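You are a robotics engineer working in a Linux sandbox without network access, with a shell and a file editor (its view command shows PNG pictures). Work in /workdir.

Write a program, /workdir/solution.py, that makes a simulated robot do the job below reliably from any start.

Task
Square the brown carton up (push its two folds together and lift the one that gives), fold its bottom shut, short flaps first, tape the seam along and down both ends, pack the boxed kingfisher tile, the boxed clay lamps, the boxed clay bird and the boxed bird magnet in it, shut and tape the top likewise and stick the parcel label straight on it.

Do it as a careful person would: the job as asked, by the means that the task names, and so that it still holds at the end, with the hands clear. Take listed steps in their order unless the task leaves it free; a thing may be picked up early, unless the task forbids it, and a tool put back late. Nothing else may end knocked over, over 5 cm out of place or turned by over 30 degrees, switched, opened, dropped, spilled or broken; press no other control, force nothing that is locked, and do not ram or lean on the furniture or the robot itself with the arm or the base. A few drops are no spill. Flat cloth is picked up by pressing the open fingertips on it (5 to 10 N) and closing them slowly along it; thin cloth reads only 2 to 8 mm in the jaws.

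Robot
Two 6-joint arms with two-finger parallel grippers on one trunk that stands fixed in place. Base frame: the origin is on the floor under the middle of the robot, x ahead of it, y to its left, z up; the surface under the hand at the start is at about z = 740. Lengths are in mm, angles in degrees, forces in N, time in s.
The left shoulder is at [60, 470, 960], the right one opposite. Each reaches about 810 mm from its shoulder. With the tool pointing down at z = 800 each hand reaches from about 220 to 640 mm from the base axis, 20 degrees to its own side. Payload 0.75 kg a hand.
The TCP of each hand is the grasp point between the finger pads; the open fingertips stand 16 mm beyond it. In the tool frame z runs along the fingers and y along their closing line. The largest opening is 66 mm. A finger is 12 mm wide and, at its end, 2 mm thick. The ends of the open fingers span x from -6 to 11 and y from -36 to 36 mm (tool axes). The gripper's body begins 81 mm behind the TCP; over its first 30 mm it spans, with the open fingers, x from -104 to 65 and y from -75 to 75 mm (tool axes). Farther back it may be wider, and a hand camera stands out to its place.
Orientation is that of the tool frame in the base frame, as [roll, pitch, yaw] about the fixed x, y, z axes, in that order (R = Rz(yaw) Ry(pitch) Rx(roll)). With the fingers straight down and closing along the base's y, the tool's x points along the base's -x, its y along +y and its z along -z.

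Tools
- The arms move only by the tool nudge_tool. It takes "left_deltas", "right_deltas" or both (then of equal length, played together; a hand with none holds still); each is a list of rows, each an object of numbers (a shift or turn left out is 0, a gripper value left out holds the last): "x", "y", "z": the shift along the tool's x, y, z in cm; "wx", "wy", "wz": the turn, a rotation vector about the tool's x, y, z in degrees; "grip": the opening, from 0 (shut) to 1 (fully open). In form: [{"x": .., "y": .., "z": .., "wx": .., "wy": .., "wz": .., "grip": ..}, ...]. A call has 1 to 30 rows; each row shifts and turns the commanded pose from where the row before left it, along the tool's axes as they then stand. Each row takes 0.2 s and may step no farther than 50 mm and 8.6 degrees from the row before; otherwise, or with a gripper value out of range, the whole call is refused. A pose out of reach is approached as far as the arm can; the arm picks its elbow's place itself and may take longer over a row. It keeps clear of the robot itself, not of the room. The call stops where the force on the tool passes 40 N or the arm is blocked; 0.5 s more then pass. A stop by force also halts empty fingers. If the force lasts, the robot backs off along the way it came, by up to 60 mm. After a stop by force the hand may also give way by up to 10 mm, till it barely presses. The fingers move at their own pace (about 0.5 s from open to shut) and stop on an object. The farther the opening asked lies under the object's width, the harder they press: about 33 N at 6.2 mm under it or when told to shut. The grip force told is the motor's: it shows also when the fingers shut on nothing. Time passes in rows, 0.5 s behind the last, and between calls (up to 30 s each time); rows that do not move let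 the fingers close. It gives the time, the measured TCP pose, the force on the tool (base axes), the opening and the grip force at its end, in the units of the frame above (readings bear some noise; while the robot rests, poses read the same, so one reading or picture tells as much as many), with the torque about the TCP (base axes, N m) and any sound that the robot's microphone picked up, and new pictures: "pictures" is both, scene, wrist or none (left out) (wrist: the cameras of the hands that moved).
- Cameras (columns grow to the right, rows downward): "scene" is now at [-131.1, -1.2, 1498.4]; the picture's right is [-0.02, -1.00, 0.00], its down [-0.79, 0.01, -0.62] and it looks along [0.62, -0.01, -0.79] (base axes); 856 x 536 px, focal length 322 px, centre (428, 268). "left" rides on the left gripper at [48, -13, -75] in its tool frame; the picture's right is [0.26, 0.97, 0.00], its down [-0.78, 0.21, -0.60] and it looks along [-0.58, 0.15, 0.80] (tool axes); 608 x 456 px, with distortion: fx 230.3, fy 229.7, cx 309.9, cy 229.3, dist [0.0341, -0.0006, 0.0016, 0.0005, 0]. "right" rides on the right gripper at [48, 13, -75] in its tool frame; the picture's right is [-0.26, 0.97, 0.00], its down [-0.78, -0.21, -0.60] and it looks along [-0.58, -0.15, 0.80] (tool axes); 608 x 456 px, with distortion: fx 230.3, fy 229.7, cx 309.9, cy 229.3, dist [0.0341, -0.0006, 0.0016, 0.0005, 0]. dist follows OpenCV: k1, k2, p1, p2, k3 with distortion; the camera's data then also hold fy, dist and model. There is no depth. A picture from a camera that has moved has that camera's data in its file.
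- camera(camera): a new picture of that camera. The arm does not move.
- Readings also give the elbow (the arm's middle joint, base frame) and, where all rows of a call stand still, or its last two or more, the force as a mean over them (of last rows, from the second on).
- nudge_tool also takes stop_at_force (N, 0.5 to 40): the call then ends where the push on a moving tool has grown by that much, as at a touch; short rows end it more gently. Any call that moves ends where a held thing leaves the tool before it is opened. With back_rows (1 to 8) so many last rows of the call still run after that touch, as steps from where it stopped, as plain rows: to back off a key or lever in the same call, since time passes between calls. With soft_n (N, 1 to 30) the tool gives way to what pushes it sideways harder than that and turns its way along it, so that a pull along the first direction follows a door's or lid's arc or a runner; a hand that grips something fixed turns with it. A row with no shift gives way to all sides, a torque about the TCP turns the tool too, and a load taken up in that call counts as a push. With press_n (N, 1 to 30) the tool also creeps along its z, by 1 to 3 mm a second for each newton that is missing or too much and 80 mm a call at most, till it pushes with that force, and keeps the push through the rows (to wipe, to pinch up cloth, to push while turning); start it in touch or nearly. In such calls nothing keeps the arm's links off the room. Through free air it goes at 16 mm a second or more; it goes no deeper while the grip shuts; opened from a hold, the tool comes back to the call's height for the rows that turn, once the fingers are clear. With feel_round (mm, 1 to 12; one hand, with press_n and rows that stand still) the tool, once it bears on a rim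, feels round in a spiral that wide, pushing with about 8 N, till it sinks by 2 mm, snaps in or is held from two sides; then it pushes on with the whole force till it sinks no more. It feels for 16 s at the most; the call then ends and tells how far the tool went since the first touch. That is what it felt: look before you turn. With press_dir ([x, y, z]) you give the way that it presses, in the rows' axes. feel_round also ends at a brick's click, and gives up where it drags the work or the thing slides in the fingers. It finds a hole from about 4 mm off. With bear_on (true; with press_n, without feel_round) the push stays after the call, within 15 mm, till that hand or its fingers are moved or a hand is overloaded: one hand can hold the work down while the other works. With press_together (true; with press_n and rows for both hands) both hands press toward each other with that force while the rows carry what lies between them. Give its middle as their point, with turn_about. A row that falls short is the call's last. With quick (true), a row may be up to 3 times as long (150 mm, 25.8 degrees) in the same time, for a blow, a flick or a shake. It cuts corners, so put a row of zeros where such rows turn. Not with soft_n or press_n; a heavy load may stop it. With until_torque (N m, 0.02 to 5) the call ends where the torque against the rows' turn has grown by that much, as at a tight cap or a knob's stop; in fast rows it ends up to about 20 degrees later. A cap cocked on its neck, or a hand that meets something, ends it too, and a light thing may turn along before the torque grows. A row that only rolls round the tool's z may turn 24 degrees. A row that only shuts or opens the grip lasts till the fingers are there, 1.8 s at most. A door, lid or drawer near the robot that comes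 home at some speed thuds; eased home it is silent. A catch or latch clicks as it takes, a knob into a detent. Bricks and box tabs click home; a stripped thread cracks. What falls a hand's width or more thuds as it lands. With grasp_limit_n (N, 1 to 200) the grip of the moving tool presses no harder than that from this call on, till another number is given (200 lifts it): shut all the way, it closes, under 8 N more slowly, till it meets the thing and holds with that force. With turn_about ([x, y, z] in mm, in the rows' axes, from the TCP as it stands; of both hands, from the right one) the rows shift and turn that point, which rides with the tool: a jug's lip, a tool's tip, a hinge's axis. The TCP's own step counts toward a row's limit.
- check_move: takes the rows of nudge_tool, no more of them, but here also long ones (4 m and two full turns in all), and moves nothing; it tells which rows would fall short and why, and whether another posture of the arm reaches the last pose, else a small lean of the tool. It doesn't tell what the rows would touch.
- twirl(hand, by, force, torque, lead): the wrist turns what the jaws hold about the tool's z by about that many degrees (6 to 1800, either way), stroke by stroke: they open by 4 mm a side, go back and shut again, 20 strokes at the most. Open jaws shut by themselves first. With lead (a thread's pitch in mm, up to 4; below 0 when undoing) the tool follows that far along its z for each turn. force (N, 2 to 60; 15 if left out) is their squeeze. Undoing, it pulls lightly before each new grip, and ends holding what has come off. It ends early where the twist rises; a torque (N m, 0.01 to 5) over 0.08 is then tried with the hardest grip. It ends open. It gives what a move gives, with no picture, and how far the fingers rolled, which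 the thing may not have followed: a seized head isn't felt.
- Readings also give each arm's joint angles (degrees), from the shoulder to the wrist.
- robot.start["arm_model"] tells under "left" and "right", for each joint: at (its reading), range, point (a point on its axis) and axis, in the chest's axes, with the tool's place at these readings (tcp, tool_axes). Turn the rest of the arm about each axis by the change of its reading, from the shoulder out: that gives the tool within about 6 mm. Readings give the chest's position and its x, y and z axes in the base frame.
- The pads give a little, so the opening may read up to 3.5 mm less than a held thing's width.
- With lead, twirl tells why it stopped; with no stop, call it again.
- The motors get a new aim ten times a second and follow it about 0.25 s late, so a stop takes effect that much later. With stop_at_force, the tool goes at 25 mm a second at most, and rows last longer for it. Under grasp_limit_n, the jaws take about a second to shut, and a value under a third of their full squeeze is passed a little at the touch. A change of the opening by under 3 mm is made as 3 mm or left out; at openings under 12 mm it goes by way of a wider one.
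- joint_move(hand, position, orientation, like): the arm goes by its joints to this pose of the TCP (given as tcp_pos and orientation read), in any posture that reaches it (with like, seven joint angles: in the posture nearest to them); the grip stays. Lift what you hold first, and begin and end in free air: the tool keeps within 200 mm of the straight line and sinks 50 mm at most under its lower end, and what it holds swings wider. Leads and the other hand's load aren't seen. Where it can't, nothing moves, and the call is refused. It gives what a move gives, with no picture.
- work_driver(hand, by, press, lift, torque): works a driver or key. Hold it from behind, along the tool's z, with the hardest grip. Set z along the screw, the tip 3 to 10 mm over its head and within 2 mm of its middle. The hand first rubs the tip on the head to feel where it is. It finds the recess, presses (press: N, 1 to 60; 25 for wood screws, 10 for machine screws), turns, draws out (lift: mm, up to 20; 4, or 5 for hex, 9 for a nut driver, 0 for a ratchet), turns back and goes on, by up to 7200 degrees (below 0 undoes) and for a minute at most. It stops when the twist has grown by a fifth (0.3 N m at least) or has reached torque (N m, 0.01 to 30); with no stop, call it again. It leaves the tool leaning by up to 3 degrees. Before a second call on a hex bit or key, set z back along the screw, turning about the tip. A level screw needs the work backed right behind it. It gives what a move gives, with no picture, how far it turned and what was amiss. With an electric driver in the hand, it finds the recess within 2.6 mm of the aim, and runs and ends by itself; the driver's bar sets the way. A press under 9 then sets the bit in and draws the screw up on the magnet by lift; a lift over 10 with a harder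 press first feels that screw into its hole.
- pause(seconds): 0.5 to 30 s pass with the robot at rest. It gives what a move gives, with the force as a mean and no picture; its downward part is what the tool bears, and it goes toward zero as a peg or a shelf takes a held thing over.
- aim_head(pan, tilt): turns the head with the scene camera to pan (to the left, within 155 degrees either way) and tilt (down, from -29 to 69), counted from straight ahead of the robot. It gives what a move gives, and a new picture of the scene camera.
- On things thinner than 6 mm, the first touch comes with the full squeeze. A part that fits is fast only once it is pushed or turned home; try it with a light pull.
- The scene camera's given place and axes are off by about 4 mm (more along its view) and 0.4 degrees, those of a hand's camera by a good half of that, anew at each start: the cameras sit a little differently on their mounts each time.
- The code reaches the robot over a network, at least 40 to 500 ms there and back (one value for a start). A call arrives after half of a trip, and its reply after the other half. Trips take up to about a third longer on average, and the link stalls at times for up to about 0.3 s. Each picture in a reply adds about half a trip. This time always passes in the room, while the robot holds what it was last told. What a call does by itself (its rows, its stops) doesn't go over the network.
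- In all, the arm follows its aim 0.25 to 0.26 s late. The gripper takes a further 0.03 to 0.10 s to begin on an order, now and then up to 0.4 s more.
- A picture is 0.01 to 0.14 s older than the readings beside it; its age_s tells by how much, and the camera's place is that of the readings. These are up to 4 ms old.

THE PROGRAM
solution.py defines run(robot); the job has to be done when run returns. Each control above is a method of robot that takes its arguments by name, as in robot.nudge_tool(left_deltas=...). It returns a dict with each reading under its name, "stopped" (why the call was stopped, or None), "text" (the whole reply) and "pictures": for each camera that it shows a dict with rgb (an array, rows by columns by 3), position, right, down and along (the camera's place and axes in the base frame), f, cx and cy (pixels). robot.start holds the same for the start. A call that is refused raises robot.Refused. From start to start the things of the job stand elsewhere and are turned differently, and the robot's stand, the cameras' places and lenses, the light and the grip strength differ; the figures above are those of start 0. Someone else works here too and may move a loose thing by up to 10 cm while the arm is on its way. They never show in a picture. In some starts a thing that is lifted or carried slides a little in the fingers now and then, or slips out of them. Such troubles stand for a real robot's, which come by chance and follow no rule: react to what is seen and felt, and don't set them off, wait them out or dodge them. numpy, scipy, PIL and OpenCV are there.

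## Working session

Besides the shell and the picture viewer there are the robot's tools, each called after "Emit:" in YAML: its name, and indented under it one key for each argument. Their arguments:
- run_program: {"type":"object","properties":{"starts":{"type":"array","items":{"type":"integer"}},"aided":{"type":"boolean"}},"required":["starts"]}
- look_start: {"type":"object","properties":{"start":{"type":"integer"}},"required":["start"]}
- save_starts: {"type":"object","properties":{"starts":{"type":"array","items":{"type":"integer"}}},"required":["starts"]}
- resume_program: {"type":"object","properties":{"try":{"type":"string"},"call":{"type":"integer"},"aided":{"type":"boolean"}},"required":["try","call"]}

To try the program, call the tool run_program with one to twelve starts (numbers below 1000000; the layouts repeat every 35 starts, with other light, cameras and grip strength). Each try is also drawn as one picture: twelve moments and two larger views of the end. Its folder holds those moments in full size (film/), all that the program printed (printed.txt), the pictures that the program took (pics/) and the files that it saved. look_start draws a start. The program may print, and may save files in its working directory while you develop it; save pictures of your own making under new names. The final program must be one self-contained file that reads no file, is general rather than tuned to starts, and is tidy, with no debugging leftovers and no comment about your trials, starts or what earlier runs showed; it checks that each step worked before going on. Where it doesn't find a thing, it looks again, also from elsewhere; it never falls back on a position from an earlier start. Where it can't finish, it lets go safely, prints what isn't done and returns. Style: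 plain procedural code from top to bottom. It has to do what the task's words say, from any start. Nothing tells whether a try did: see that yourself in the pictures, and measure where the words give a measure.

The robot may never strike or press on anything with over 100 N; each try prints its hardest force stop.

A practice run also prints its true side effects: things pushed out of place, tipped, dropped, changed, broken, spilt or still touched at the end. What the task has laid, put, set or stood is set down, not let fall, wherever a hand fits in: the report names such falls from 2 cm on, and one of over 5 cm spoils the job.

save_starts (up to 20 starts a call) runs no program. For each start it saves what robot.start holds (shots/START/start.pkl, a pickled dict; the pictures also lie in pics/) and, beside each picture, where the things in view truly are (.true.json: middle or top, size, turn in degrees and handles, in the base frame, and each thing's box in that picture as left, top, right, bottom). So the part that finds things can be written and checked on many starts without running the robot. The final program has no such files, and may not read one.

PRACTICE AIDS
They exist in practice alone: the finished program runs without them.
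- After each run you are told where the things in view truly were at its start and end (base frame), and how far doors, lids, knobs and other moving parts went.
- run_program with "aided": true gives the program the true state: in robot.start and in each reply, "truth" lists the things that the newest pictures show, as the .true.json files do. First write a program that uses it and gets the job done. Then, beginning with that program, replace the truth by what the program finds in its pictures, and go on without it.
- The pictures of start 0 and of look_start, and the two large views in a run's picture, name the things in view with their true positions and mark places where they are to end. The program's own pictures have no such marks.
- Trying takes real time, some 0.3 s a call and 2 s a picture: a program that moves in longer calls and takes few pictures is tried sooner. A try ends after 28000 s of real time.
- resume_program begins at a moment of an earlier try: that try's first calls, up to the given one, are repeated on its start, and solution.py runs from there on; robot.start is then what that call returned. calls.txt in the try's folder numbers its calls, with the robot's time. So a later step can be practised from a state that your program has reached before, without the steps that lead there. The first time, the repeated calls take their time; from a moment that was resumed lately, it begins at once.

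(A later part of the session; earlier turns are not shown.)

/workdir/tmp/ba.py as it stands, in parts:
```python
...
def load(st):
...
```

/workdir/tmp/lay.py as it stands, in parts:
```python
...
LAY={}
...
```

View /workdir/start0/pics/000_scene.png

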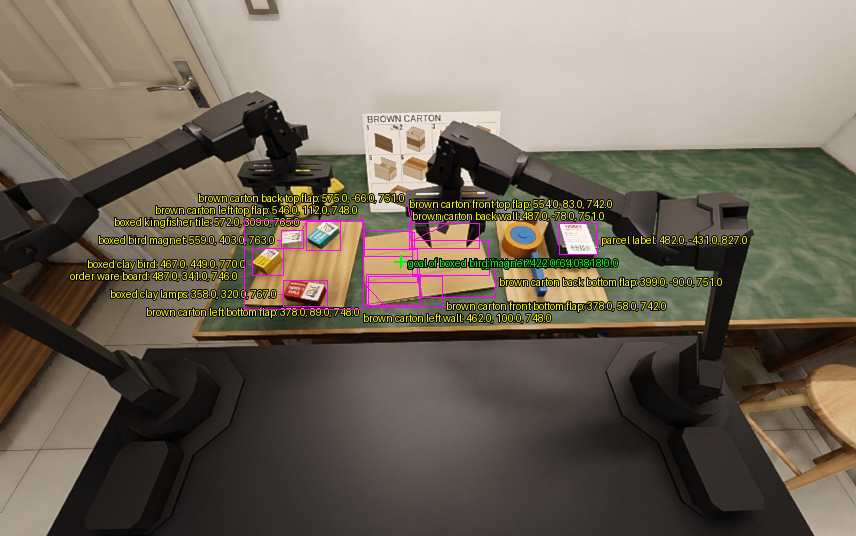

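```bash
cd /workdir && for r in 027 029 033 035 036 050; do echo "#### $r"; cat runs/${r}_start1/solution.py; done; ls runs/056_start1
```

```text
#### 027
exec(open('/workdir/dev/h.py').read())
def run(robot):
    begin(robot);known(1)
    t=NOW.T['brown carton'];c=np.array(t['centre']);c[2]=TABLE;e=rot_z(t['yaw'])@X;n=cross(Z,e)
    NOW.c,NOW.e,NOW.nn=c,e,n
    CORNER=np.array([6,0,16.]);EDGE=np.array([0,-33,16.])
    RL=tool(e*sin(20)-Z*cos(20),x=e)
    RR=lambda a:tool(-e*sin(a)-Z*cos(a),x=-n)
    L=c-105*e-35*n;Rf=c+255*e-35*n
    anchor('left',posture('left',at(L-e*8+Z*150,RL,CORNER)));anchor('right',posture('right',at(Rf+e*6+Z*150,RR(18),EDGE)))
    jaws(left=0)
    ARM['left'].push_at=CORNER;ARM['right'].push_at=EDGE
    go(at(L-e*6+Z*25,RL,CORNER),at(Rf+e*6+Z*30,RR(18),EDGE))
    go(at(L-e*5+Z*4.1,RL,CORNER),at(Rf+e*5+Z*8.6,RR(18),EDGE),speed=30,push={'left':-3*Z})
    settle('right',own=EDGE,within=.7)
    ck('down')
    go(at(L+Z*4.1,RL,CORNER),at(Rf+Z*8.6,RR(18),EDGE),speed=20)
    peek('right');peek('left')
    for P in (4,12,22):
        go(aim('left'),aim('right'),push={'left':e*P-5*Z,'right':-e*P});peek()
    ck('pushed')
    H=c+105*e-35*n+3.5*Z
    for th,P in ((4,24),(7,24),(11,20),(16,12),(25,6),(45,4),(68,3)):
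        d=e*cos(th)+Z*sin(th)
        go(aim('left'),at(H+150*d,RR(18+.3*th),EDGE),speed=50,push={'left':e*P-5*Z,'right':-d*P});peek()
    ck('open')
    peek('right');peek('left')
#### 029
exec(open('/workdir/dev/h.py').read())
def run(robot):
    begin(robot,('027_start1',31))
    c,e,n=NOW.c,NOW.e,NOW.nn
    EDGE=np.array([0,-33,16.])
    RR=lambda a:tool(-e*sin(a)-Z*cos(a),x=-n)
    H=c+105*e-35*n+3.5*Z+e*4
    d=e*cos(73)+Z*sin(73)
    go(right=at(H+150*d,RR(18+.3*73),EDGE),speed=50,push={'right':-d*8});peek()
    go(left=shifted('left',-e*5),push={'left':0*Z},speed=60);peek()
    go(left=shifted('left',Z*25-e*12),speed=60);peek()
    go(left=shifted('left',Z*130-e*40))
    for th,P in ((80,8),(90,8)):
        d=e*cos(th)+Z*sin(th)
        go(right=at(H+150*d,RR(18+.3*th),EDGE),speed=50,push={'right':-d*P});peek()
    ck('ninety')
    if NOW.T['brown carton']['tilt']>5: return
    G=tool(n*cos(35)-Z*sin(35),x=-Z)
    t=NOW.T['brown carton left bottom flap'];print(t)
    pl=np.array(t['centre'])-n*12
    ARM['left'].push_at=np.zeros(3)
    swing(left=(pl-G[:,2]*70-e*70+Z*30,G));jaws(left=66)
    go(left=(pl-G[:,2]*60,G));peek('left')
    go(left=(pl,G),speed=60);settle('left',own=np.zeros(3),within=2);peek('left')
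    jaws(left=0,limit=20);peek()
    ck('leftpinch')
    go(right=shifted('right',Z*30+e*25),push={'right':0*Z},speed=60);peek()
    t=NOW.T['brown carton right bottom flap'];print(t)
    pr=np.array(t['centre'])-n*12
    ARM['right'].push_at=np.zeros(3)
    swing(right=(pr-G[:,2]*70+e*70+Z*60,G))
    go(right=(pr-G[:,2]*60,G));peek('right')
    go(right=(pr,G),speed=60);settle('right',own=np.zeros(3),within=2);peek('right')
    jaws(right=0,limit=6);peek()
    ck('both')
    print(joints('left'),joints('right'))
#### 033
exec(open('/workdir/dev/h.py').read());exec(open('/workdir/dev/col.py').read())
def frame():
    T=NOW.T;g=lambda s:np.array(T['brown carton '+s]['pivot'])
    l,r=g('left bottom flap'),g('right bottom flap');return (l+r)/2,unit((r-l)*[1,1,0])
def fold(C,outs,R,half,angles,r=48):
    P=lambda h,o,z:at(C+outs[h]*(half+o)+Z*z,R[h],TIP)
    swing(*[P(h,25,98) for h in HANDS]);print(joints('left'),joints('right'))
    go(*[P(h,25,r) for h in HANDS])
    A=lambda h,a:P(h,-r*sin(a)+5.5*cos(a),r*cos(a)+4.5*sin(a))
    for part in angles:
        go(*[[A(h,a) for a in part] for h in HANDS],speed=60);peek()
    go(*[shifted(h,-aim(h)[1][:,2]*70) for h in HANDS],speed=80);peek()
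    go(*[shifted(h,Z*70-aim(h)[1][:,2]*[60,60,0]) for h in HANDS])
def run(robot):
    begin(robot,('030_start1',53))
    c,e,n=NOW.c,NOW.e,NOW.nn
    pl,G=aim('left')
    arc=lambda a:(pl+210*(sin(a)*Z+(1-cos(a))*e),G)
    go(left=[arc(a) for a in (7,14,21,28,35,43)],speed=100);peek()
    go(left=[arc(a) for a in (35,28,21,14,7,1)],speed=100);peek()
    go(right=shifted('right',Z*30+e*25),speed=60);go(left=(pl+e*8,G));pl=pl+e*8
    pr=pl+e*213.5
    ARM['right'].push_at=np.zeros(3)
    swing(right=(pr-G[:,2]*70+e*70+Z*60,G))
    go(right=(pr-G[:,2]*60,G))
    go(right=(pr,G),speed=60)
    jaws(right=0,limit=5);peek()
    ck('both')
    M0=(pl+pr)/2
    def hands(M,yaw,flip,br):
        Rz=rot_z(yaw);ee=Rz@e;nn=Rz@n
        T=lambda b:tool(nn*cos(b)-Z*sin(b),x=-Z*cos(b)-nn*sin(b))
        return (M-ee*106.75,T(35+flip)),(M+ee*106.75,T(br))
    goal=np.array([380,0,963.5])
    steps=[(M0+Z*40,0,0,35)]+[(M0+(goal-M0)*s+Z*(40*(1-s)+45*sin(180*s)+15*s),-2*s,90*s,35+35*s) for s in np.linspace(0,1,10)[1:]]
    P=[hands(*s) for s in steps]
    go([p[0] for p in P],[p[1] for p in P],speed=120,spin=30);peek()
    go(shifted('left',-Z*16),shifted('right',-Z*16),speed=40)
    jaws(left=30,right=30)
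    go(*[shifted(h,-aim(h)[1][:,2]*70) for h in HANDS]);peek();jaws(left=0,right=0)
    ck('standing')
    C,e=frame();m=cross(Z,e)
    for h in HANDS: ARM[h].push_at=TIP
    fold(C,{'left':-e,'right':e},{'left':lean(azimuth(-e),25,-90),'right':lean(azimuth(e),25,90)},105,[(0,15,30,45,60),(75,90),(105,122)])
    peek();ck('short')
    C,e=frame();m=cross(Z,e)
    fold(C+4*Z,{'left':m,'right':-m},{'left':lean(azimuth(-e)-4,43,0),'right':lean(azimuth(e)-10,40,0)},75,[(0,15,30,45,60),(75,90),(105,120)])
    peek();ck('long')
#### 035
exec(open('/workdir/dev/h.py').read());exec(open('/workdir/dev/col.py').read())
def frame():
    T=NOW.T;g=lambda s:np.array(T['brown carton '+s]['pivot'])
    l,r=g('left bottom flap'),g('right bottom flap');return (l+r)/2,unit((r-l)*[1,1,0])
def run(robot):
    begin(robot,('034_start1',83));VERB[0]=False
    C,e=frame();m=cross(Z,e);outs={'left':-e,'right':e}
    def A(h,a,tilt=None,r=48):
        o=outs[h];tilt=np.interp(a,[100,150],[25,3]) if tilt is None else tilt
        R=lean(azimuth(o),tilt,-90 if h=='left' else 90)
        return at(C+o*(105-r*sin(a)+4*cos(a))+Z*(r*cos(a)+2*sin(a)),R,TIP)
    def cyc(aL,aR,hold):
        go([A('left',a) for a in np.linspace(45,aL,7)],[A('right',a) for a in np.linspace(45,aR,7)],speed=80)
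        if hold: call('pause',seconds=hold)
        peek()
        go([A('left',a) for a in np.linspace(aL,45,7)],[A('right',a) for a in np.linspace(aR,45,7)],speed=80);peek()
    cyc(120,120,0);cyc(120,135,0);cyc(120,135,10);cyc(120,150,0);cyc(120,150,20);cyc(140,162,0)
    call('pause',seconds=20);peek()
#### 036
exec(open('/workdir/dev/e1.py').read())
def run(robot):
    begin(robot,('035_start1',111))
    C,e=frame();m=cross(Z,e);outs={'left':-e,'right':e}
    def A(h,a,r=40):
        o=outs[h];tilt=np.interp(a,[100,160],[25,-6])
        R=lean(azimuth(o),tilt,-90 if h=='left' else 90)
        return at(C+o*(105-r*sin(a)+4*cos(a))+Z*(r*cos(a)+2*sin(a)),R,TIP)
    go(right=shifted('right',Z*60+e*60))
    go([A('left',a) for a in np.linspace(45,162,7)],speed=80);call('pause',seconds=12);peek()
    go([A('left',a) for a in np.linspace(162,45,7)],speed=80);peek()
    go(shifted('left',Z*70-e*30))
    ck('short')
    C,e=frame();m=cross(Z,e);C=C+4*Z;outs={'left':m,'right':-m};r=48
    R={'left':lean(azimuth(-e)-4,43,0),'right':lean(azimuth(e)-10,40,0)}
    P=lambda h,o,z:at(C+outs[h]*(75+o)+Z*z,R[h],TIP)
    swing(*[P(h,25,98) for h in HANDS])
    go(*[P(h,25,r) for h in HANDS])
    B=lambda h,a:P(h,-r*sin(a)+6*cos(a),r*cos(a)+6*sin(a))
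    for part in [(0,15,30),(45,60),(75,90)]:
        if not go(*[[B(h,a) for a in part] for h in HANDS],speed=60): return
        peek()
    call('pause',seconds=10)
    go(*[[B(h,a) for a in (75,60,45,30,20)] for h in HANDS],speed=60);peek()
    go(*[shifted(h,Z*60-aim(h)[1][:,2]*[40,40,0]) for h in HANDS]);peek()
    ck('long')
#### 050
exec(open('/workdir/dev/e2.py').read())
def run(robot):
    begin(robot,('036_start1',131));VERB[0]=False
    peek();C,e=frame();C=C-Z*43
    for h in HANDS: ARM[h].push_at=np.array([0,2*MIRROR[h],16.])
    go(*[shifted(h,Z*30+e*MIRROR[h]*60) for h in HANDS],grip={'left':0,'right':0})
    swing(*backs(C+Z*70,e,0,50));go(*backs(C,e,0,12))
    go(*backs(C,e),speed=40,push={'left':e*9,'right':-e*9})
    goal=np.array([385,30,C[2]]);a0=azimuth(e);E=lambda s:rot_z(a0+(-62-a0)*s)@X
    P=[backs(C+(goal-C)*s+Z*8*(s<1),E(s)) for s in(0,.5,.99,1)]
    go([p[0] for p in P],[p[1] for p in P],speed=60,push={'left':E(1)*9,'right':-E(1)*9})
    go(*backs(goal,E(1),0,15),push={'left':0*Z,'right':0*Z},speed=60)
    go(*backs(goal+Z*100,E(1),0,50));peek();print(centre())
    ck('yawed')
    C,e=frame();C=C+4*Z;NOW.C,NOW.e=C,e;d=-e
    NOW.Gt,NOW.roller=model(40,-38,0)
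    g,R=heldg(np.array([427,-245,772.])+rot_z(-2)@GRIP,-2,0)
    RL=lean(azimuth(d),35,0);L=C+d*55
    ARM['right'].push_at=np.zeros(3);ARM['left'].push_at=TIP
    go(right=shifted('right',-Y*100+Z*30))
    q=[q for q in inverse('right',(g+Z*110-X*15,R)) if q[4]>0][0];print(q)
    swing(at(L+Z*85,RL,TIP),q,grip={'right':42,'left':66});VERB[0]=True
    go(at(L+Z*55,RL,TIP),(g+Z*50-X*10,R));peek();peek('right')
    ck('above')
    go(at(L+Z*25,RL,TIP),(g,R),speed=40)
    go(at(L+Z*4,RL,TIP),speed=30,push={'left':-Z*12});peek()
    settle('right',own=np.zeros(3),within=1.5)
    jaws(right=0);peek('right');gun_true()
    ck('gripped')
    ARM['right'].load=3.8;ARM['right'].load_at=NOW.Gt@[53,10,9.];ARM['right'].push_at=NOW.roller
    go(right=shifted('right',Z*70),speed=50);peek();gun_true();peek('right')
    go(right=shifted('right',Z*70),speed=100);peek();gun_true()
    ck('lifted')
calls.txt
film
film.png
pics
printed.txt
solution.py
states.pkl
```

```bash
cd /workdir && for r in 051 052 053 054 055 056; do echo "#### $r"; cat runs/${r}_start1/solution.py; done; cat shots/1/pics/000_scene.true.json | python3 -c "
import json,sys
for t in json.load(sys.stdin)['things']: print(t)"
```

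```text
#### 051
exec(open('/workdir/dev/e2.py').read())
def run(robot):
    begin(robot,('050_start1',156));VERB[0]=False
    peek();fit();C,e=NOW.C,NOW.e;d=-e;T=C+Z*1.75
    go(left=shifted('left',-Z*2),push={'left':-Z*15})
    W=T+e*(106.75+12)-Z*45;E=T+e*106.75;F=T-e*106.75
    print(room('right',[gun(W+e*30,d,-52),gun(W+Z*55,d,-45),gun(E+Z*12,d,-20),gun(T+Z*12,d,-20),gun(F+Z*12,d,-20),gun(F-e*55-Z*15,d,-20)]))
    p=aim('right')[0]
    go(right=[heldg(p+Z*90,-10,40),heldg([400,-230,1060],-80,50),heldg([430,-200,1070],-152,65)],speed=150);peek();gun_true()
    go(right=[gun(W+e*40+Z*70,d,-35),gun(W+e*15,d,-52)],speed=100);peek();gun_true();fit()
    go(right=gun(W+e*10,d,-52));settle('right',own=NOW.roller);VERB[0]=True
    call('aim_head',pan=-5,tilt=48)
    ck('ready')
    for f in (3,8,13):
        go(right=gun(W,d,-52),push={'right':d*f},speed=30,rest=3);peek();gun_true()
    ck('wall')
    go(right=gun(W+e*5,d,-52),push={'right':d*0},speed=30)
    go(right=gun(W+Z*62+e*8,d,-40),speed=40);peek();gun_true()
    ck('up')
    go(right=gun(E+Z*22-e*10,d,-20),speed=40);peek();gun_true()
    go(right=gun(E+Z*12-e*10,d,-20),speed=40,push={'right':-Z*7});peek();gun_true()
    go(right=gun(T+Z*12+e*5,d,-20),speed=40,push={'right':-Z*7+d*3});peek();gun_true()
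    ck('mid')
#### 052
exec(open('/workdir/dev/e2.py').read())
def run(robot):
    begin(robot,('051_start1',182));VERB[0]=False
    C,e=NOW.C,NOW.e;d=-e;T=C+Z*1.75;t=cross(d,Z);F=T-e*106.75
    RL=lean(azimuth(t)+35,40,-90);own=np.array([0,-2,16.]);L=T+t*55+d*0
    go(left=shifted('left',Z*30+d*15),push={'left':0*Z},grip={'left':0});peek()
    ARM['left'].push_at=own
    print(room('left',[aim('left'),at(L+Z*40+t*30+d*50,RL,own),at(L,RL,own)]))
    go(left=[at(L+Z*40+t*30+d*50,RL,own),at(L+Z*12,RL,own)]);VERB[0]=True
    go(left=at(L,RL,own),push={'left':-Z*14},speed=40);peek()
    go(right=gun(F+Z*12+e*12,d,-20),speed=40,push={'right':-Z*7+d*2});peek();gun_true()
    ck('edge')
    go(right=gun(F+Z*14+e*8,d,-20),speed=40,push={'right':d*1})
    go(right=gun(F+Z*14+d*55,d,-15),speed=40);peek();gun_true()
    ck('beyond')
    for a,l in((10,-20),(20,-25),(30,-30),(40,-35)):
        go(right=gun(F+(d*cos(a)-Z*sin(a))*55+(Z*cos(a)+d*sin(a))*13,d,l),speed=40);peek();gun_true()
    ck('cut')
    go(right=shifted('right',d*30+Z*10),speed=40);peek();gun_true()
#### 053
exec(open('/workdir/dev/e2.py').read())
def run(robot):
    begin(robot,('052_start1',189));VERB[0]=False
    peek();fit();C,e=frame();C=C+4*Z;NOW.C,NOW.e=C,e;d=-e;T=C+Z*1.75;t=cross(d,Z);F=T-e*106.75
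    def show():
        peek();Gt,ro=gun_true(False);p,R=where('right');r=p+R@ro-F;u=R@Gt[:,0];l=np.degrees(np.arcsin(-u@d))
        s,h=r@d,r[2];L=np.sqrt(max(s*s+h*h-144,1));a=np.degrees(np.arctan2(-h,s)+np.arctan2(12,L))
        print('    s %.1f h %.1f lat %.1f lean %.1f L %.1f a %.1f theta %.1f'%(s,h,r@t,l,L,a,a-l),'F',force('right'),joints('right').round())
    P=lambda L,a:F+(d*cos(a)-Z*sin(a))*L+(Z*cos(a)+d*sin(a))*12
    go(right=gun(F+Z*14+e*8,d,-20),speed=40,push={'right':d*1})
    go(right=gun(P(42,0),d,-20),speed=40);show()
    for a in(20,30,37,44,51,58):
        go(right=gun(P(45,a),d,-15),speed=30);settle('right',own=NOW.roller,within=2.5,tries=2);show()
    ck('cut')
    go(right=gun(P(75,35),d,-18),speed=40);show()
    go(right=gun(P(90,0),d,-30),speed=40);show()
#### 054
exec(open('/workdir/dev/e2.py').read())
def view(h,target,az,tilt,dist,roll=0):
    # hand pose whose camera looks at target from azimuth az, tilt from vertical
    s=MIRROR[h];look=unit([-.58,-.15*s,.8]);dn=unit([-.78,-.21*s,-.6]);Cm=tool(look,y=dn)
    o=rot_z(az)@X;z=-o*sin(tilt)-Z*cos(tilt);Rc=tool(z,y=-o*cos(tilt)+Z*sin(tilt))@rot_z(roll)
    return at(target-z*dist,Rc@Cm.T,np.array([48,13*s,-75.]))
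def run(robot):
    begin(robot,('053_start1',216));VERB[0]=False
    C,e=NOW.C,NOW.e;d=-e;T=C+Z*1.75;t=cross(d,Z);F=T-e*106.75
    go(right=[gun(F+d*70+Z*50,d,-35),gun(T+Z*70+e*30,d,-25)],push={'right':0*Z},speed=100)
    go(left=shifted('left',Z*40+t*10),push={'left':0*Z})
    peek();peek('left');fit()
    g=np.array([427,-245,772.])+rot_z(-2)@GRIP
    go(right=[heldg([430,-200,1070],-152,65),heldg([400,-230,1060],-80,50),heldg(g+Z*220,-10,40),heldg(g+Z*120,-2,0),heldg(g+Z*25,-2,0)],speed=150);peek();gun_true()
    ARM['right'].load=1.5
    go(right=heldg(g-Z*1,-2,0),speed=40);peek();gun_true()
    jaws(right=42);ARM['right'].load=0
    go(right=[shifted('right',Z*50-X*15),shifted('right',Z*160-X*30)]);peek();print(NOW.T['blue tape gun'])
    ck('back')
    go(left=shifted('left',Z*60+Y*150))
    for h in HANDS:
        o=e*MIRROR[h];W=T+o*106.75-Z*25
        for tilt,roll in((60,0),(50,0),(60,30),(60,-30),(45,60),(45,-60)):
            P=view(h,W,azimuth(o),tilt,190,roll)
            if posture(h,P) is not None: break
        print(h,tilt,roll,P[0],posture(h,P));swing(**{h:P});peek(h)
    peek()
#### 055
exec(open('/workdir/dev/e2.py').read())
def run(robot):
    begin(robot,('054_start1',234));VERB[0]=False
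    C,e=NOW.C,NOW.e;d=-e;T=C+Z*1.75
    jaws(left=66,right=66)
    for tilt,dist,da in((60,135,0),(65,140,35)):
      for h in HANDS:
        o=e*MIRROR[h];W=T+o*106.75-Z*25
        P=view(h,W,azimuth(o)-da*MIRROR[h],tilt,dist,0)
        if posture(h,P) is None: continue
        swing(**{h:P});peek(h)
#### 056
exec(open('/workdir/dev/e2.py').read())
def run(robot):
    begin(robot,('055_start1',239));VERB[0]=False
    C,e=frame();T=C+Z*5.75;m=cross(Z,e)
    for h in HANDS: ARM[h].push_at=np.array([0,2*MIRROR[h],16.])
    go(*[shifted(h,Z*60) for h in HANDS],grip={'left':0,'right':0})
    swing(*backs(T+Z*30,e,0,40));go(*backs(T-Z*8,e,0,10))
    P={'left':e*10,'right':-e*10};O={'left':0*Z,'right':0*Z}
    go(*backs(T-Z*8,e),speed=40,push=P,rest=4);go(*backs(T-Z*55,e),speed=30);peek()
    go(*backs(T-Z*55,e,0,15),push=O);go(*backs(T+Z*40,e,0,50),grip={'left':66,'right':66})
    swing(*[view(h,T+e*MIRROR[h]*106.75-Z*25,azimuth(e*MIRROR[h]),60,150,0) for h in HANDS]);peek('left');peek('right')
    go(*[shifted(h,Z*60) for h in HANDS],grip={'left':0,'right':0})
    ck('rubbed')
    C,e=frame();m=cross(Z,e)
    for k,(z0,z1,dx) in enumerate(((740+76+50.5-11,740+77,0),(740+77,740+53+11,0))):
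        if k==0: G=np.r_[C[:2],z0]
        for sg in(1,-1):
            print(sg,[room(h,[backs(G+Z*70,e,-45*sg,40)[i],backs(G,e,-45*sg)[i],backs(G+Z*40,e,0)[i],backs(np.r_[G[:2],z1],e,45*sg)[i]])[0] for i,h in enumerate(HANDS)])
        sg=1
        q=[room(h,[backs(G+Z*60,e,-45*sg,40)[i],backs(G,e,-45*sg)[i],backs(G+Z*40,e,0)[i],backs(np.r_[G[:2],z1],e,45*sg)[i]])[1] for i,h in enumerate(HANDS)]
        swing(*q);go(*backs(G,e,-45*sg,12));go(*backs(G,e,-45*sg),speed=40,push=P)
        R=[backs(np.r_[G[:2],z],e,b*sg) for z,b in((z0+15,-45),(875,-22),(875,0),(865,22),(z1+15,45),(z1,45))]
        go([r[0] for r in R],[r[1] for r in R],speed=100);peek();print(centre())
        G=np.r_[G[:2],z1]
        go(*backs(G,e,45*sg,15),push=O,speed=60);go(*backs(G+Z*50,e,45*sg,40));peek();print(centre())
        ck('turned')
{'name': 'brown carton', 'centre': [426.0, 110.0, 742.0], 'size': [210.0, 101.0, 4.0], 'yaw': -88.0, 'tilt': 0, 'foot_top_z': [740.0, 743.0]}
{'name': 'boxed kingfisher tile', 'centre': [507.0, 516.0, 765.0], 'size': [85.0, 54.0, 26.0], 'yaw': 157.0, 'tilt': 0, 'foot_top_z': [752.0, 778.0], 'box': [210, 231, 254, 267]}
{'name': 'brown carton inside', 'top': [382.0, 109.0, 818.0], 'size': [198.0, 138.0], 'yaw': -88.0}
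{'name': 'boxed clay lamps', 'centre': [310.0, 370.0, 767.0], 'size': [96.0, 50.0, 30.0], 'yaw': 96.0, 'tilt': 0, 'foot_top_z': [752.0, 782.0], 'box': [239, 304, 293, 332]}
{'name': 'boxed clay bird', 'centre': [347.0, 485.0, 770.0], 'size': [62.0, 42.0, 36.0], 'yaw': -3.0, 'tilt': 0, 'foot_top_z': [752.0, 788.0], 'box': [202, 284, 237, 318]}
{'name': 'boxed bird magnet', 'centre': [396.0, 339.0, 763.0], 'size': [58.0, 46.0, 22.0], 'yaw': 55.0, 'tilt': 0, 'foot_top_z': [752.0, 774.0], 'box': [275, 273, 309, 303]}
{'name': 'parcel label', 'centre': [429.0, -378.0, 827.0], 'size': [76.0, 114.0, 0.0], 'yaw': -92.0, 'tilt': 0, 'foot_top_z': [826.0, 828.0], 'box': [607, 251, 621, 275]}
{'name': 'brown carton back bottom flap', 'centre': [343.0, -43.0, 751.0], 'handles': [[315.0, -78.0, 751.0]], 'moves': 'turns', 'axis': [0.04, -1.0, 0.0], 'pivot': [382.0, -42.0, 751.0], 'now': 0.0, 'shut_open': [90.0, 0.0], 'box': [411, 301, 505, 332]}
{'name': 'brown carton back wall', 'centre': [432.0, -40.0, 751.0], 'moves': 'turns', 'axis': [-1.0, -0.04, 0.0], 'pivot': [436.0, -144.0, 749.0], 'now': 178.0, 'shut_open': [90.0, 0.0], 'box': [410, 267, 503, 303]}
{'name': 'brown carton front bottom flap', 'centre': [338.0, 107.0, 742.0], 'handles': [[307.0, 140.0, 742.0]], 'moves': 'turns', 'axis': [-0.04, 1.0, 0.0], 'pivot': [376.0, 108.0, 742.0], 'now': 0.0, 'shut_open': [90.0, 0.0], 'box': [342, 304, 436, 334]}
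{'name': 'brown carton left bottom flap', 'centre': [340.0, 137.0, 748.0], 'handles': [[311.0, 112.0, 749.0]], 'moves': 'turns', 'axis': [0.04, -1.0, 0.03], 'pivot': [378.0, 139.0, 748.0], 'now': 0.0, 'shut_open': [90.0, 0.0], 'box': [342, 300, 409, 330]}
{'name': 'brown carton left wall', 'centre': [425.0, 140.0, 748.0], 'moves': 'turns', 'axis': [-1.0, -0.04, 0.0], 'pivot': [428.0, 65.0, 749.0], 'now': 2.0, 'shut_open': [90.0, 0.0], 'box': [345, 268, 412, 302]}
{'name': 'brown carton back top flap', 'centre': [521.0, -36.0, 751.0], 'handles': [[551.0, -35.0, 751.0]], 'moves': 'turns', 'axis': [-0.04, 1.0, 0.0], 'pivot': [483.0, -38.0, 751.0], 'now': 0.0, 'shut_open': [90.0, 0.0], 'box': [413, 244, 497, 267]}
{'name': 'brown carton front top flap', 'centre': [515.0, 114.0, 742.0], 'handles': [[545.0, 115.0, 742.0]], 'moves': 'turns', 'axis': [0.04, -1.0, 0.0], 'pivot': [477.0, 112.0, 742.0], 'now': 0.0, 'shut_open': [90.0, 0.0], 'box': [411, 254, 414, 267]}
{'name': 'brown carton left top flap', 'centre': [510.0, 144.0, 748.0], 'handles': [[540.0, 145.0, 748.0]], 'moves': 'turns', 'axis': [-0.04, 1.0, -0.03], 'pivot': [472.0, 142.0, 748.0], 'now': 0.0, 'shut_open': [90.0, 0.0], 'box': [352, 245, 412, 269]}
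{'name': 'order ware board', 'centre': [430.0, 384.0, 746.0], 'size': [270.0, 320.0, 12.0], 'yaw': -88.0, 'tilt': 0, 'foot_top_z': [740.0, 752.0], 'box': [197, 230, 345, 340]}
```

```bash
cd /workdir && ls runs/055_start1/pics runs/056_start1/pics runs/054_start1/pics; ls pics | head; cat dev/crop.py; cat dev/sheet.py
```

```text
runs/054_start1/pics:
267_scene.json
267_scene.png
270_scene.json
270_scene.png
271_left.json
271_left.png
274_scene.json
274_scene.png
276_scene.json
276_scene.png
279_scene.json
279_scene.png
282_left.json
282_left.png
284_right.json
284_right.png
285_scene.json
285_scene.png

runs/055_start1/pics:
288_scene.json
288_scene.png
291_left.json
291_left.png
293_right.json
293_right.png
295_left.json
295_left.png
297_right.json
297_right.png

runs/056_start1/pics:
295_right.json
295_right.png
301_scene.json
301_scene.png
307_left.json
307_left.png
308_right.json
308_right.png
# python3 dev/crop.py run cam n0 n1 x0 y0 x1 y1 scale cols [gamma]  (n0,n1 python slice over that cam's pictures)
import sys,glob,numpy as np
from PIL import Image,ImageDraw
a=sys.argv;fs=sorted(glob.glob('/workdir/runs/%03d_start*/pics/*%s.png'%(int(a[1].split('/')[0]),a[2])))
if '/' in a[1]: fs=[f for f in fs if '_start%s/'%a[1].split('/')[1] in f]
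fs=fs[int(a[3]):(int(a[4]) or None)];box=tuple(map(int,a[5:9]));s=float(a[9]);c=int(a[10]);g=float(a[11]) if len(a)>11 else 1
w,h=int((box[2]-box[0])*s),int((box[3]-box[1])*s);W=Image.new('RGB',(w*c,h*((len(fs)+c-1)//c)))
for i,f in enumerate(fs):
    im=Image.fromarray(((np.array(Image.open(f).convert('RGB').crop(box).resize((w,h),Image.BICUBIC))/255.)**g*255).astype('uint8'))
    ImageDraw.Draw(im).text((3,3),f.split('/')[-1][:3],fill=(255,0,255));W.paste(im,(i%c*w,i//c*h))
W.save('/workdir/tmp/a.png')
import sys,glob,cv2,numpy as np,os
# usage: sheet.py run pattern cols scale [x0 y0 x1 y1] ; env FROM/TO/ONLY pick pictures
run,pat,cols,sc=sys.argv[1],sys.argv[2],int(sys.argv[3]),float(sys.argv[4])
d=sorted(glob.glob('/workdir/runs/'+run+'*'))[-1]
fs=sorted(f for f in glob.glob(d+'/pics/*'+pat+'.png'))
num=lambda f:int(os.path.basename(f).split('_')[0])
fs=[f for f in fs if int(os.environ.get('FROM',1))<=num(f)<=int(os.environ.get('TO',1e9))]
if 'ONLY' in os.environ: fs=[fs[int(i)] for i in os.environ['ONLY'].split(',')]
ims=[]
for f in fs:
    im=cv2.imread(f)
    if 'scene' not in f and 'NOFLIP' not in os.environ: im=im[::-1,::-1]
    if len(sys.argv)>5:
        x0,y0,x1,y1=map(int,sys.argv[5:9]);im=im[y0:y1,x0:x1]
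    im=cv2.resize(im,None,fx=sc,fy=sc,interpolation=cv2.INTER_AREA if sc<1 else cv2.INTER_CUBIC)
    if 'GAMMA' in os.environ: im=(255*(im/255.)**float(os.environ['GAMMA'])).astype('uint8')
    cv2.putText(im,os.path.basename(f)[:-4],(3,14),0,0.5,(0,0,255),2);ims.append(im)
H=max(i.shape[0] for i in ims);W=max(i.shape[1] for i in ims)
ims=[cv2.copyMakeBorder(i,0,H-i.shape[0],0,W-i.shape[1],cv2.BORDER_CONSTANT) for i in ims]
while len(ims)%cols: ims.append(ims[0]*0)
cv2.imwrite('/workdir/tmp/a.png',np.vstack([np.hstack(ims[i:i+cols]) for i in range(0,len(ims),cols)]))
print(d,len(fs))
```

View /workdir/runs/053_start1/film.png

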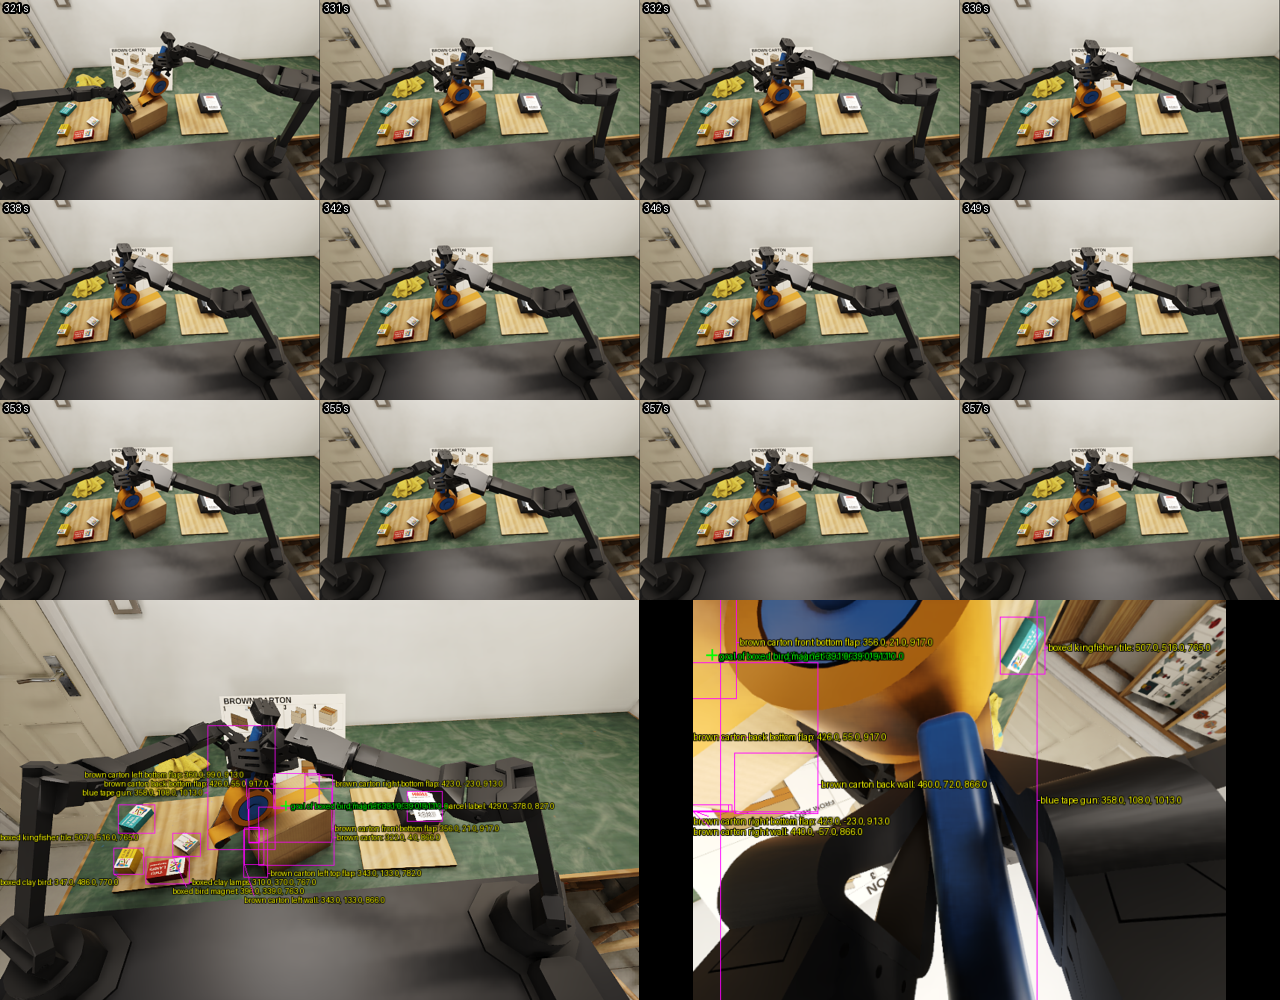

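```bash
cd /workdir && cat tmp/lay.py tmp/feas2.py tmp/feas4.py; python3 - <<'E'
exec(open('/workdir/tmp/lay.py').read())
for s in range(35):
    T=LAY[s] if isinstance(LAY[s],dict) else {t['name']:t for t in LAY[s]}
    print(s,[(n[:10],T[n]['centre'][:2],T[n].get('yaw')) for n in T if n in('brown carton','blue tape gun','parcel label') or 'board' in n])
E
```

```text
import json,numpy as np
LAY={}
for s in range(35):
    T={}
    for c in('scene','left','right'):
        try:
            for t in json.load(open(f'/workdir/shots/{s}/pics/000_{c}.true.json'))['things']: T.setdefault(t['name'],t)
        except FileNotFoundError: pass
    LAY[s]=T
if __name__=='__main__':
  for s,T in LAY.items():
    f=lambda n:('%4d %4d %4d'%(*T[n]['centre'][:2],T[n]['yaw'])) if n in T else '   -    -    -'
    print('%2d'%s,'carton',f('brown carton'),'| gun',f('blue tape gun'),'| label',f('parcel label'),'| board',f('order ware board'),[n for n in T if 'carton' not in n and 'boxed' not in n and n not in('blue tape gun','parcel label','order ware board')])
exec(open('/workdir/dev/e2.py').read())
for h in HANDS: ARM[h]=SimpleNamespace(offset=np.zeros(6))
def model(sign,phi):
    Gt=rot_y(-phi)@GT if sign>0 else rot_z(180)@rot_y(-phi)@GT
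    return Gt,Gt@(np.array([141.5,-50.5,9])-GRIP)
def route(C,az,l1,l2,l3):
    d=rot_z(az)@X;e=-d
    return [gun(C+e*145-Z*45,d,l1),gun(C+e*119-Z*45,d,l1),gun(C+e*119+Z*5,d,(l1+l2)/2),gun(C+e*100+Z*12,d,l2),gun(C+Z*12,d,(l2+l3)/2),gun(C-e*105+Z*12,d,l3),gun(C-e*165-Z*15,d,l3)]
def quick(poses):
    best=-99
    P=[]
    for a,b in zip(poses,poses[1:]):
        w=turn_of(a[1].T@b[1])
        for s in np.linspace(0,1,6)[:-1]: P.append((a[0]+(b[0]-a[0])*s,a[1]@turn(w*s)))
    P.append(poses[-1])
    for q in inverse('right',P[0]):
        m=99
        for p in P:
            q=nearest('right',p,q)
            if q is None: m=-99;break
            m=min(m,margin(q),abs(q[4]))
        best=max(best,m)
    return best
if __name__=='__main__':
  for sign,phi in((-1,39),(-1,20),(-1,0),(1,45),(1,30),(1,0)):
    NOW.Gt,NOW.roller=model(sign,phi)
    print('grip',sign,phi)
    for top in(920.5,848):
      for xy in((410,51),(325,51),(370,-50),(410,-160),(325,-160)):
        C=np.r_[xy,top];row=[]
        for az in range(90,190,10):
            row.append(max(quick(route(C,az,l1,l2,l3)) for l1 in(-50,) for l2,l3 in((-25,-25),(-25,-5),(-10,-25),(-10,10))))
        print(top,xy,' '.join('%3d'%r if r>0 else '  .' for r in row))
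exec(open('/workdir/tmp/feas2.py').read().split("if __name__")[0].replace('def model','def model_'))
NOW.Gt,NOW.roller=model(49)
def route(C,az,l1,l2,l3):
    d=rot_z(az)@X;e=-d
    return [gun(C+e*145-Z*45,d,l1),gun(C+e*119-Z*45,d,l1),gun(C+e*127+Z*17,d,(l1+l2)/2),gun(C+e*100+Z*12,d,l2),gun(C+Z*12,d,l2),gun(C-e*105+Z*12,d,l2),gun(C-e*150-Z*0,d,(l2+l3)/2-4),gun(C-e*155-Z*35,d,l3),gun(C-e*180-Z*25,d,l3-10)]
for l3 in(0,-8):
  print(l3,list(range(105,150,5)))
  for top in(919,848):
      for xy in((391,39),(377,61),(330,61),(350,-50),(377,-154),(330,-154)):
        C=np.r_[xy,top];row=[quick(route(C,az,-52,-20,l3)) for az in range(105,150,5)]
        print(top,xy,' '.join('%3d'%r if r>0 else '  .' for r in row))
 0 carton  466   71  -82 | gun    -    -    - | label  482 -431  -93 | board  487  341  -93 []
 1 carton  426  110  -88 | gun    -    -    - | label  429 -378  -92 | board  430  384  -88 []
 2 carton  426  198  -83 | gun  435 -142    4 | label  451 -273  -86 | board  425  479  -95 []
 3 carton  482   99  -88 | gun  463 -239    4 | label  479 -371  -86 | board  484  378  -89 []
 4 carton  415   11  -81 | gun    -    -    - | label  432 -473  -93 | board  445  301  -86 []
 5 carton  481   15 -100 | gun    -    -    - | label  464 -457  -93 | board  475  280  -90 []
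 6 carton  427   -9 -101 | gun    -    -    - | label  422 -487  -99 | board  442  295  -95 []
 7 carton  479   98 -104 | gun    -    -    - | label  469 -381  -92 | board  482  386  -87 []
 8 carton  451    2  -80 | gun    -    -    - | label  499 -486  -85 | board  454  282  -89 []
 9 carton  420  110  -90 | gun    -    -    - | label  400 -380 -105 | board  409  374  -89 []
10 carton  418  206  -85 | gun  412 -136    3 | label  427 -268  -87 | board  428  472  -93 ['packing ware board']
11 carton    -    -    - | gun  474 -301  -15 | label  447 -431 -105 | board  484  333  -96 []
12 carton  484   70  -89 | gun  485 -296   -4 | label  482 -428  -94 | board  471  348  -90 []
13 carton  487   54  -91 | gun    -    -    - | label  477 -420  -96 | board  489  352  -86 ['yellow kingfisher t-shirt']
14 carton  476  155  -85 | gun  481 -185    1 | label  490 -317  -89 | board  466  435  -93 []
15 carton  410   95  -84 | gun  413 -252    2 | label  424 -384  -88 | board  444  371  -88 []
16 carton  472   39  -94 | gun  489 -291   -3 | label  490 -423  -93 | board  488  329  -92 []
17 carton  426   57  -91 | gun    -    -    - | label  425 -424  -89 | board  424  327  -91 []
18 carton  454  181  -92 | gun  482 -202   -5 | label  477 -335  -95 | board    -    -    - []
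19 carton  405    3 -104 | gun    -    -    - | label  405 -483 -102 | board  439  288  -93 []
20 carton  435   39  -90 | gun  422 -301    4 | label  438 -433  -86 | board    -    -    - []
21 carton  484   43  -93 | gun  479 -293   -8 | label  467 -425  -98 | board  482  335  -86 []
22 carton  470   60  -95 | gun    -    -    - | label  496 -409  -92 | board  478  333  -89 []
23 carton  474   65 -103 | gun    -    -    - | label  468 -424  -97 | board  457  349  -95 []
24 carton  399  105  -90 | gun  416 -226    0 | label  422 -358  -90 | board  426  387  -92 []
25 carton  416  166  -89 | gun  432 -199   -6 | label  424 -332  -96 | board  432  445  -83 []
26 carton  468  175  -78 | gun  460 -175   -1 | label  465 -308  -91 | board  481  451  -93 ['packing ware board']
27 carton  431  168  -96 | gun  418 -190   11 | label  449 -319  -79 | board  410  440  -86 []
28 carton  448   -1  -94 | gun    -    -    - | label  486 -475  -94 | board  456  289  -93 []
29 carton  470   53 -103 | gun    -    -    - | label  480 -434  -96 | board  473  324  -93 []
30 carton  466  204  -97 | gun  483 -141   -3 | label  482 -274  -93 | board  463  478  -88 ['packing ware board']
31 carton  483   56  -89 | gun    -    -    - | label  461 -432  -92 | board  493  335  -95 []
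32 carton  454   88  -97 | gun  472 -265    4 | label  486 -397  -86 | board  476  389  -98 []
33 carton  463   39  -90 | gun  465 -294   -3 | label  465 -427  -93 | board  466  331  -92 []
34 carton  449  169 -101 | gun  460 -207    5 | label  477 -339  -85 | board  470  446  -91 []
0 [('brown cart', [466.0, 71.0], -82.0), ('parcel lab', [482.0, -431.0], -93.0), ('order ware', [487.0, 341.0], -93.0)]
1 [('brown cart', [426.0, 110.0], -88.0), ('parcel lab', [429.0, -378.0], -92.0), ('order ware', [430.0, 384.0], -88.0)]
2 [('brown cart', [426.0, 198.0], -83.0), ('parcel lab', [451.0, -273.0], -86.0), ('order ware', [425.0, 479.0], -95.0), ('blue tape ', [435.0, -142.0], 4.0)]
3 [('brown cart', [482.0, 99.0], -88.0), ('parcel lab', [479.0, -371.0], -86.0), ('order ware', [484.0, 378.0], -89.0), ('blue tape ', [463.0, -239.0], 4.0)]
4 [('brown cart', [415.0, 11.0], -81.0), ('parcel lab', [432.0, -473.0], -93.0), ('order ware', [445.0, 301.0], -86.0)]
5 [('brown cart', [481.0, 15.0], -100.0), ('parcel lab', [464.0, -457.0], -93.0), ('order ware', [475.0, 280.0], -90.0)]
6 [('brown cart', [427.0, -9.0], -101.0), ('parcel lab', [422.0, -487.0], -99.0), ('order ware', [442.0, 295.0], -95.0)]
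7 [('brown cart', [479.0, 98.0], -104.0), ('parcel lab', [469.0, -381.0], -92.0), ('order ware', [482.0, 386.0], -87.0)]
8 [('brown cart', [451.0, 2.0], -80.0), ('parcel lab', [499.0, -486.0], -85.0), ('order ware', [454.0, 282.0], -89.0)]
9 [('brown cart', [420.0, 110.0], -90.0), ('parcel lab', [400.0, -380.0], -105.0), ('order ware', [409.0, 374.0], -89.0)]
10 [('brown cart', [418.0, 206.0], -85.0), ('parcel lab', [427.0, -268.0], -87.0), ('order ware', [428.0, 472.0], -93.0), ('blue tape ', [412.0, -136.0], 3.0), ('packing wa', [418.0, -203.0], -87.0)]
11 [('parcel lab', [447.0, -431.0], -105.0), ('blue tape ', [474.0, -301.0], -15.0), ('order ware', [484.0, 333.0], -96.0)]
12 [('brown cart', [484.0, 70.0], -89.0), ('parcel lab', [482.0, -428.0], -94.0), ('order ware', [471.0, 348.0], -90.0), ('blue tape ', [485.0, -296.0], -4.0)]
13 [('brown cart', [487.0, 54.0], -91.0), ('parcel lab', [477.0, -420.0], -96.0), ('order ware', [489.0, 352.0], -86.0)]
14 [('brown cart', [476.0, 155.0], -85.0), ('parcel lab', [490.0, -317.0], -89.0), ('order ware', [466.0, 435.0], -93.0), ('blue tape ', [481.0, -185.0], 1.0)]
15 [('brown cart', [410.0, 95.0], -84.0), ('parcel lab', [424.0, -384.0], -88.0), ('order ware', [444.0, 371.0], -88.0), ('blue tape ', [413.0, -252.0], 2.0)]
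16 [('brown cart', [472.0, 39.0], -94.0), ('parcel lab', [490.0, -423.0], -93.0), ('blue tape ', [489.0, -291.0], -3.0), ('order ware', [488.0, 329.0], -92.0)]
17 [('brown cart', [426.0, 57.0], -91.0), ('parcel lab', [425.0, -424.0], -89.0), ('order ware', [424.0, 327.0], -91.0)]
18 [('brown cart', [454.0, 181.0], -92.0), ('parcel lab', [477.0, -335.0], -95.0), ('blue tape ', [482.0, -202.0], -5.0)]
19 [('brown cart', [405.0, 3.0], -104.0), ('parcel lab', [405.0, -483.0], -102.0), ('order ware', [439.0, 288.0], -93.0)]
20 [('brown cart', [435.0, 39.0], -90.0), ('parcel lab', [438.0, -433.0], -86.0), ('blue tape ', [422.0, -301.0], 4.0)]
21 [('brown cart', [484.0, 43.0], -93.0), ('parcel lab', [467.0, -425.0], -98.0), ('order ware', [482.0, 335.0], -86.0), ('blue tape ', [479.0, -293.0], -8.0)]
22 [('brown cart', [470.0, 60.0], -95.0), ('parcel lab', [496.0, -409.0], -92.0), ('order ware', [478.0, 333.0], -89.0)]
23 [('brown cart', [474.0, 65.0], -103.0), ('parcel lab', [468.0, -424.0], -97.0), ('order ware', [457.0, 349.0], -95.0)]
24 [('brown cart', [399.0, 105.0], -90.0), ('parcel lab', [422.0, -358.0], -90.0), ('order ware', [426.0, 387.0], -92.0), ('blue tape ', [416.0, -226.0], 0.0)]
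25 [('brown cart', [416.0, 166.0], -89.0), ('parcel lab', [424.0, -332.0], -96.0), ('order ware', [432.0, 445.0], -83.0), ('blue tape ', [432.0, -199.0], -6.0)]
26 [('brown cart', [468.0, 175.0], -78.0), ('parcel lab', [465.0, -308.0], -91.0), ('blue tape ', [460.0, -175.0], -1.0), ('packing wa', [461.0, -242.0], -91.0), ('order ware', [481.0, 451.0], -93.0)]
27 [('brown cart', [431.0, 168.0], -96.0), ('parcel lab', [449.0, -319.0], -79.0), ('blue tape ', [418.0, -190.0], 11.0), ('order ware', [410.0, 440.0], -86.0)]
28 [('brown cart', [448.0, -1.0], -94.0), ('parcel lab', [486.0, -475.0], -94.0), ('order ware', [456.0, 289.0], -93.0)]
29 [('brown cart', [470.0, 53.0], -103.0), ('parcel lab', [480.0, -434.0], -96.0), ('order ware', [473.0, 324.0], -93.0)]
30 [('brown cart', [466.0, 204.0], -97.0), ('parcel lab', [482.0, -274.0], -93.0), ('order ware', [463.0, 478.0], -88.0), ('blue tape ', [483.0, -141.0], -3.0), ('packing wa', [481.0, -208.0], -93.0)]
31 [('brown cart', [483.0, 56.0], -89.0), ('parcel lab', [461.0, -432.0], -92.0), ('order ware', [493.0, 335.0], -95.0)]
32 [('brown cart', [454.0, 88.0], -97.0), ('parcel lab', [486.0, -397.0], -86.0), ('order ware', [476.0, 389.0], -98.0), ('blue tape ', [472.0, -265.0], 4.0)]
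33 [('brown cart', [463.0, 39.0], -90.0), ('parcel lab', [465.0, -427.0], -93.0), ('order ware', [466.0, 331.0], -92.0), ('blue tape ', [465.0, -294.0], -3.0)]
34 [('brown cart', [449.0, 169.0], -101.0), ('parcel lab', [477.0, -339.0], -85.0), ('order ware', [470.0, 446.0], -91.0), ('blue tape ', [460.0, -207.0], 5.0)]
```

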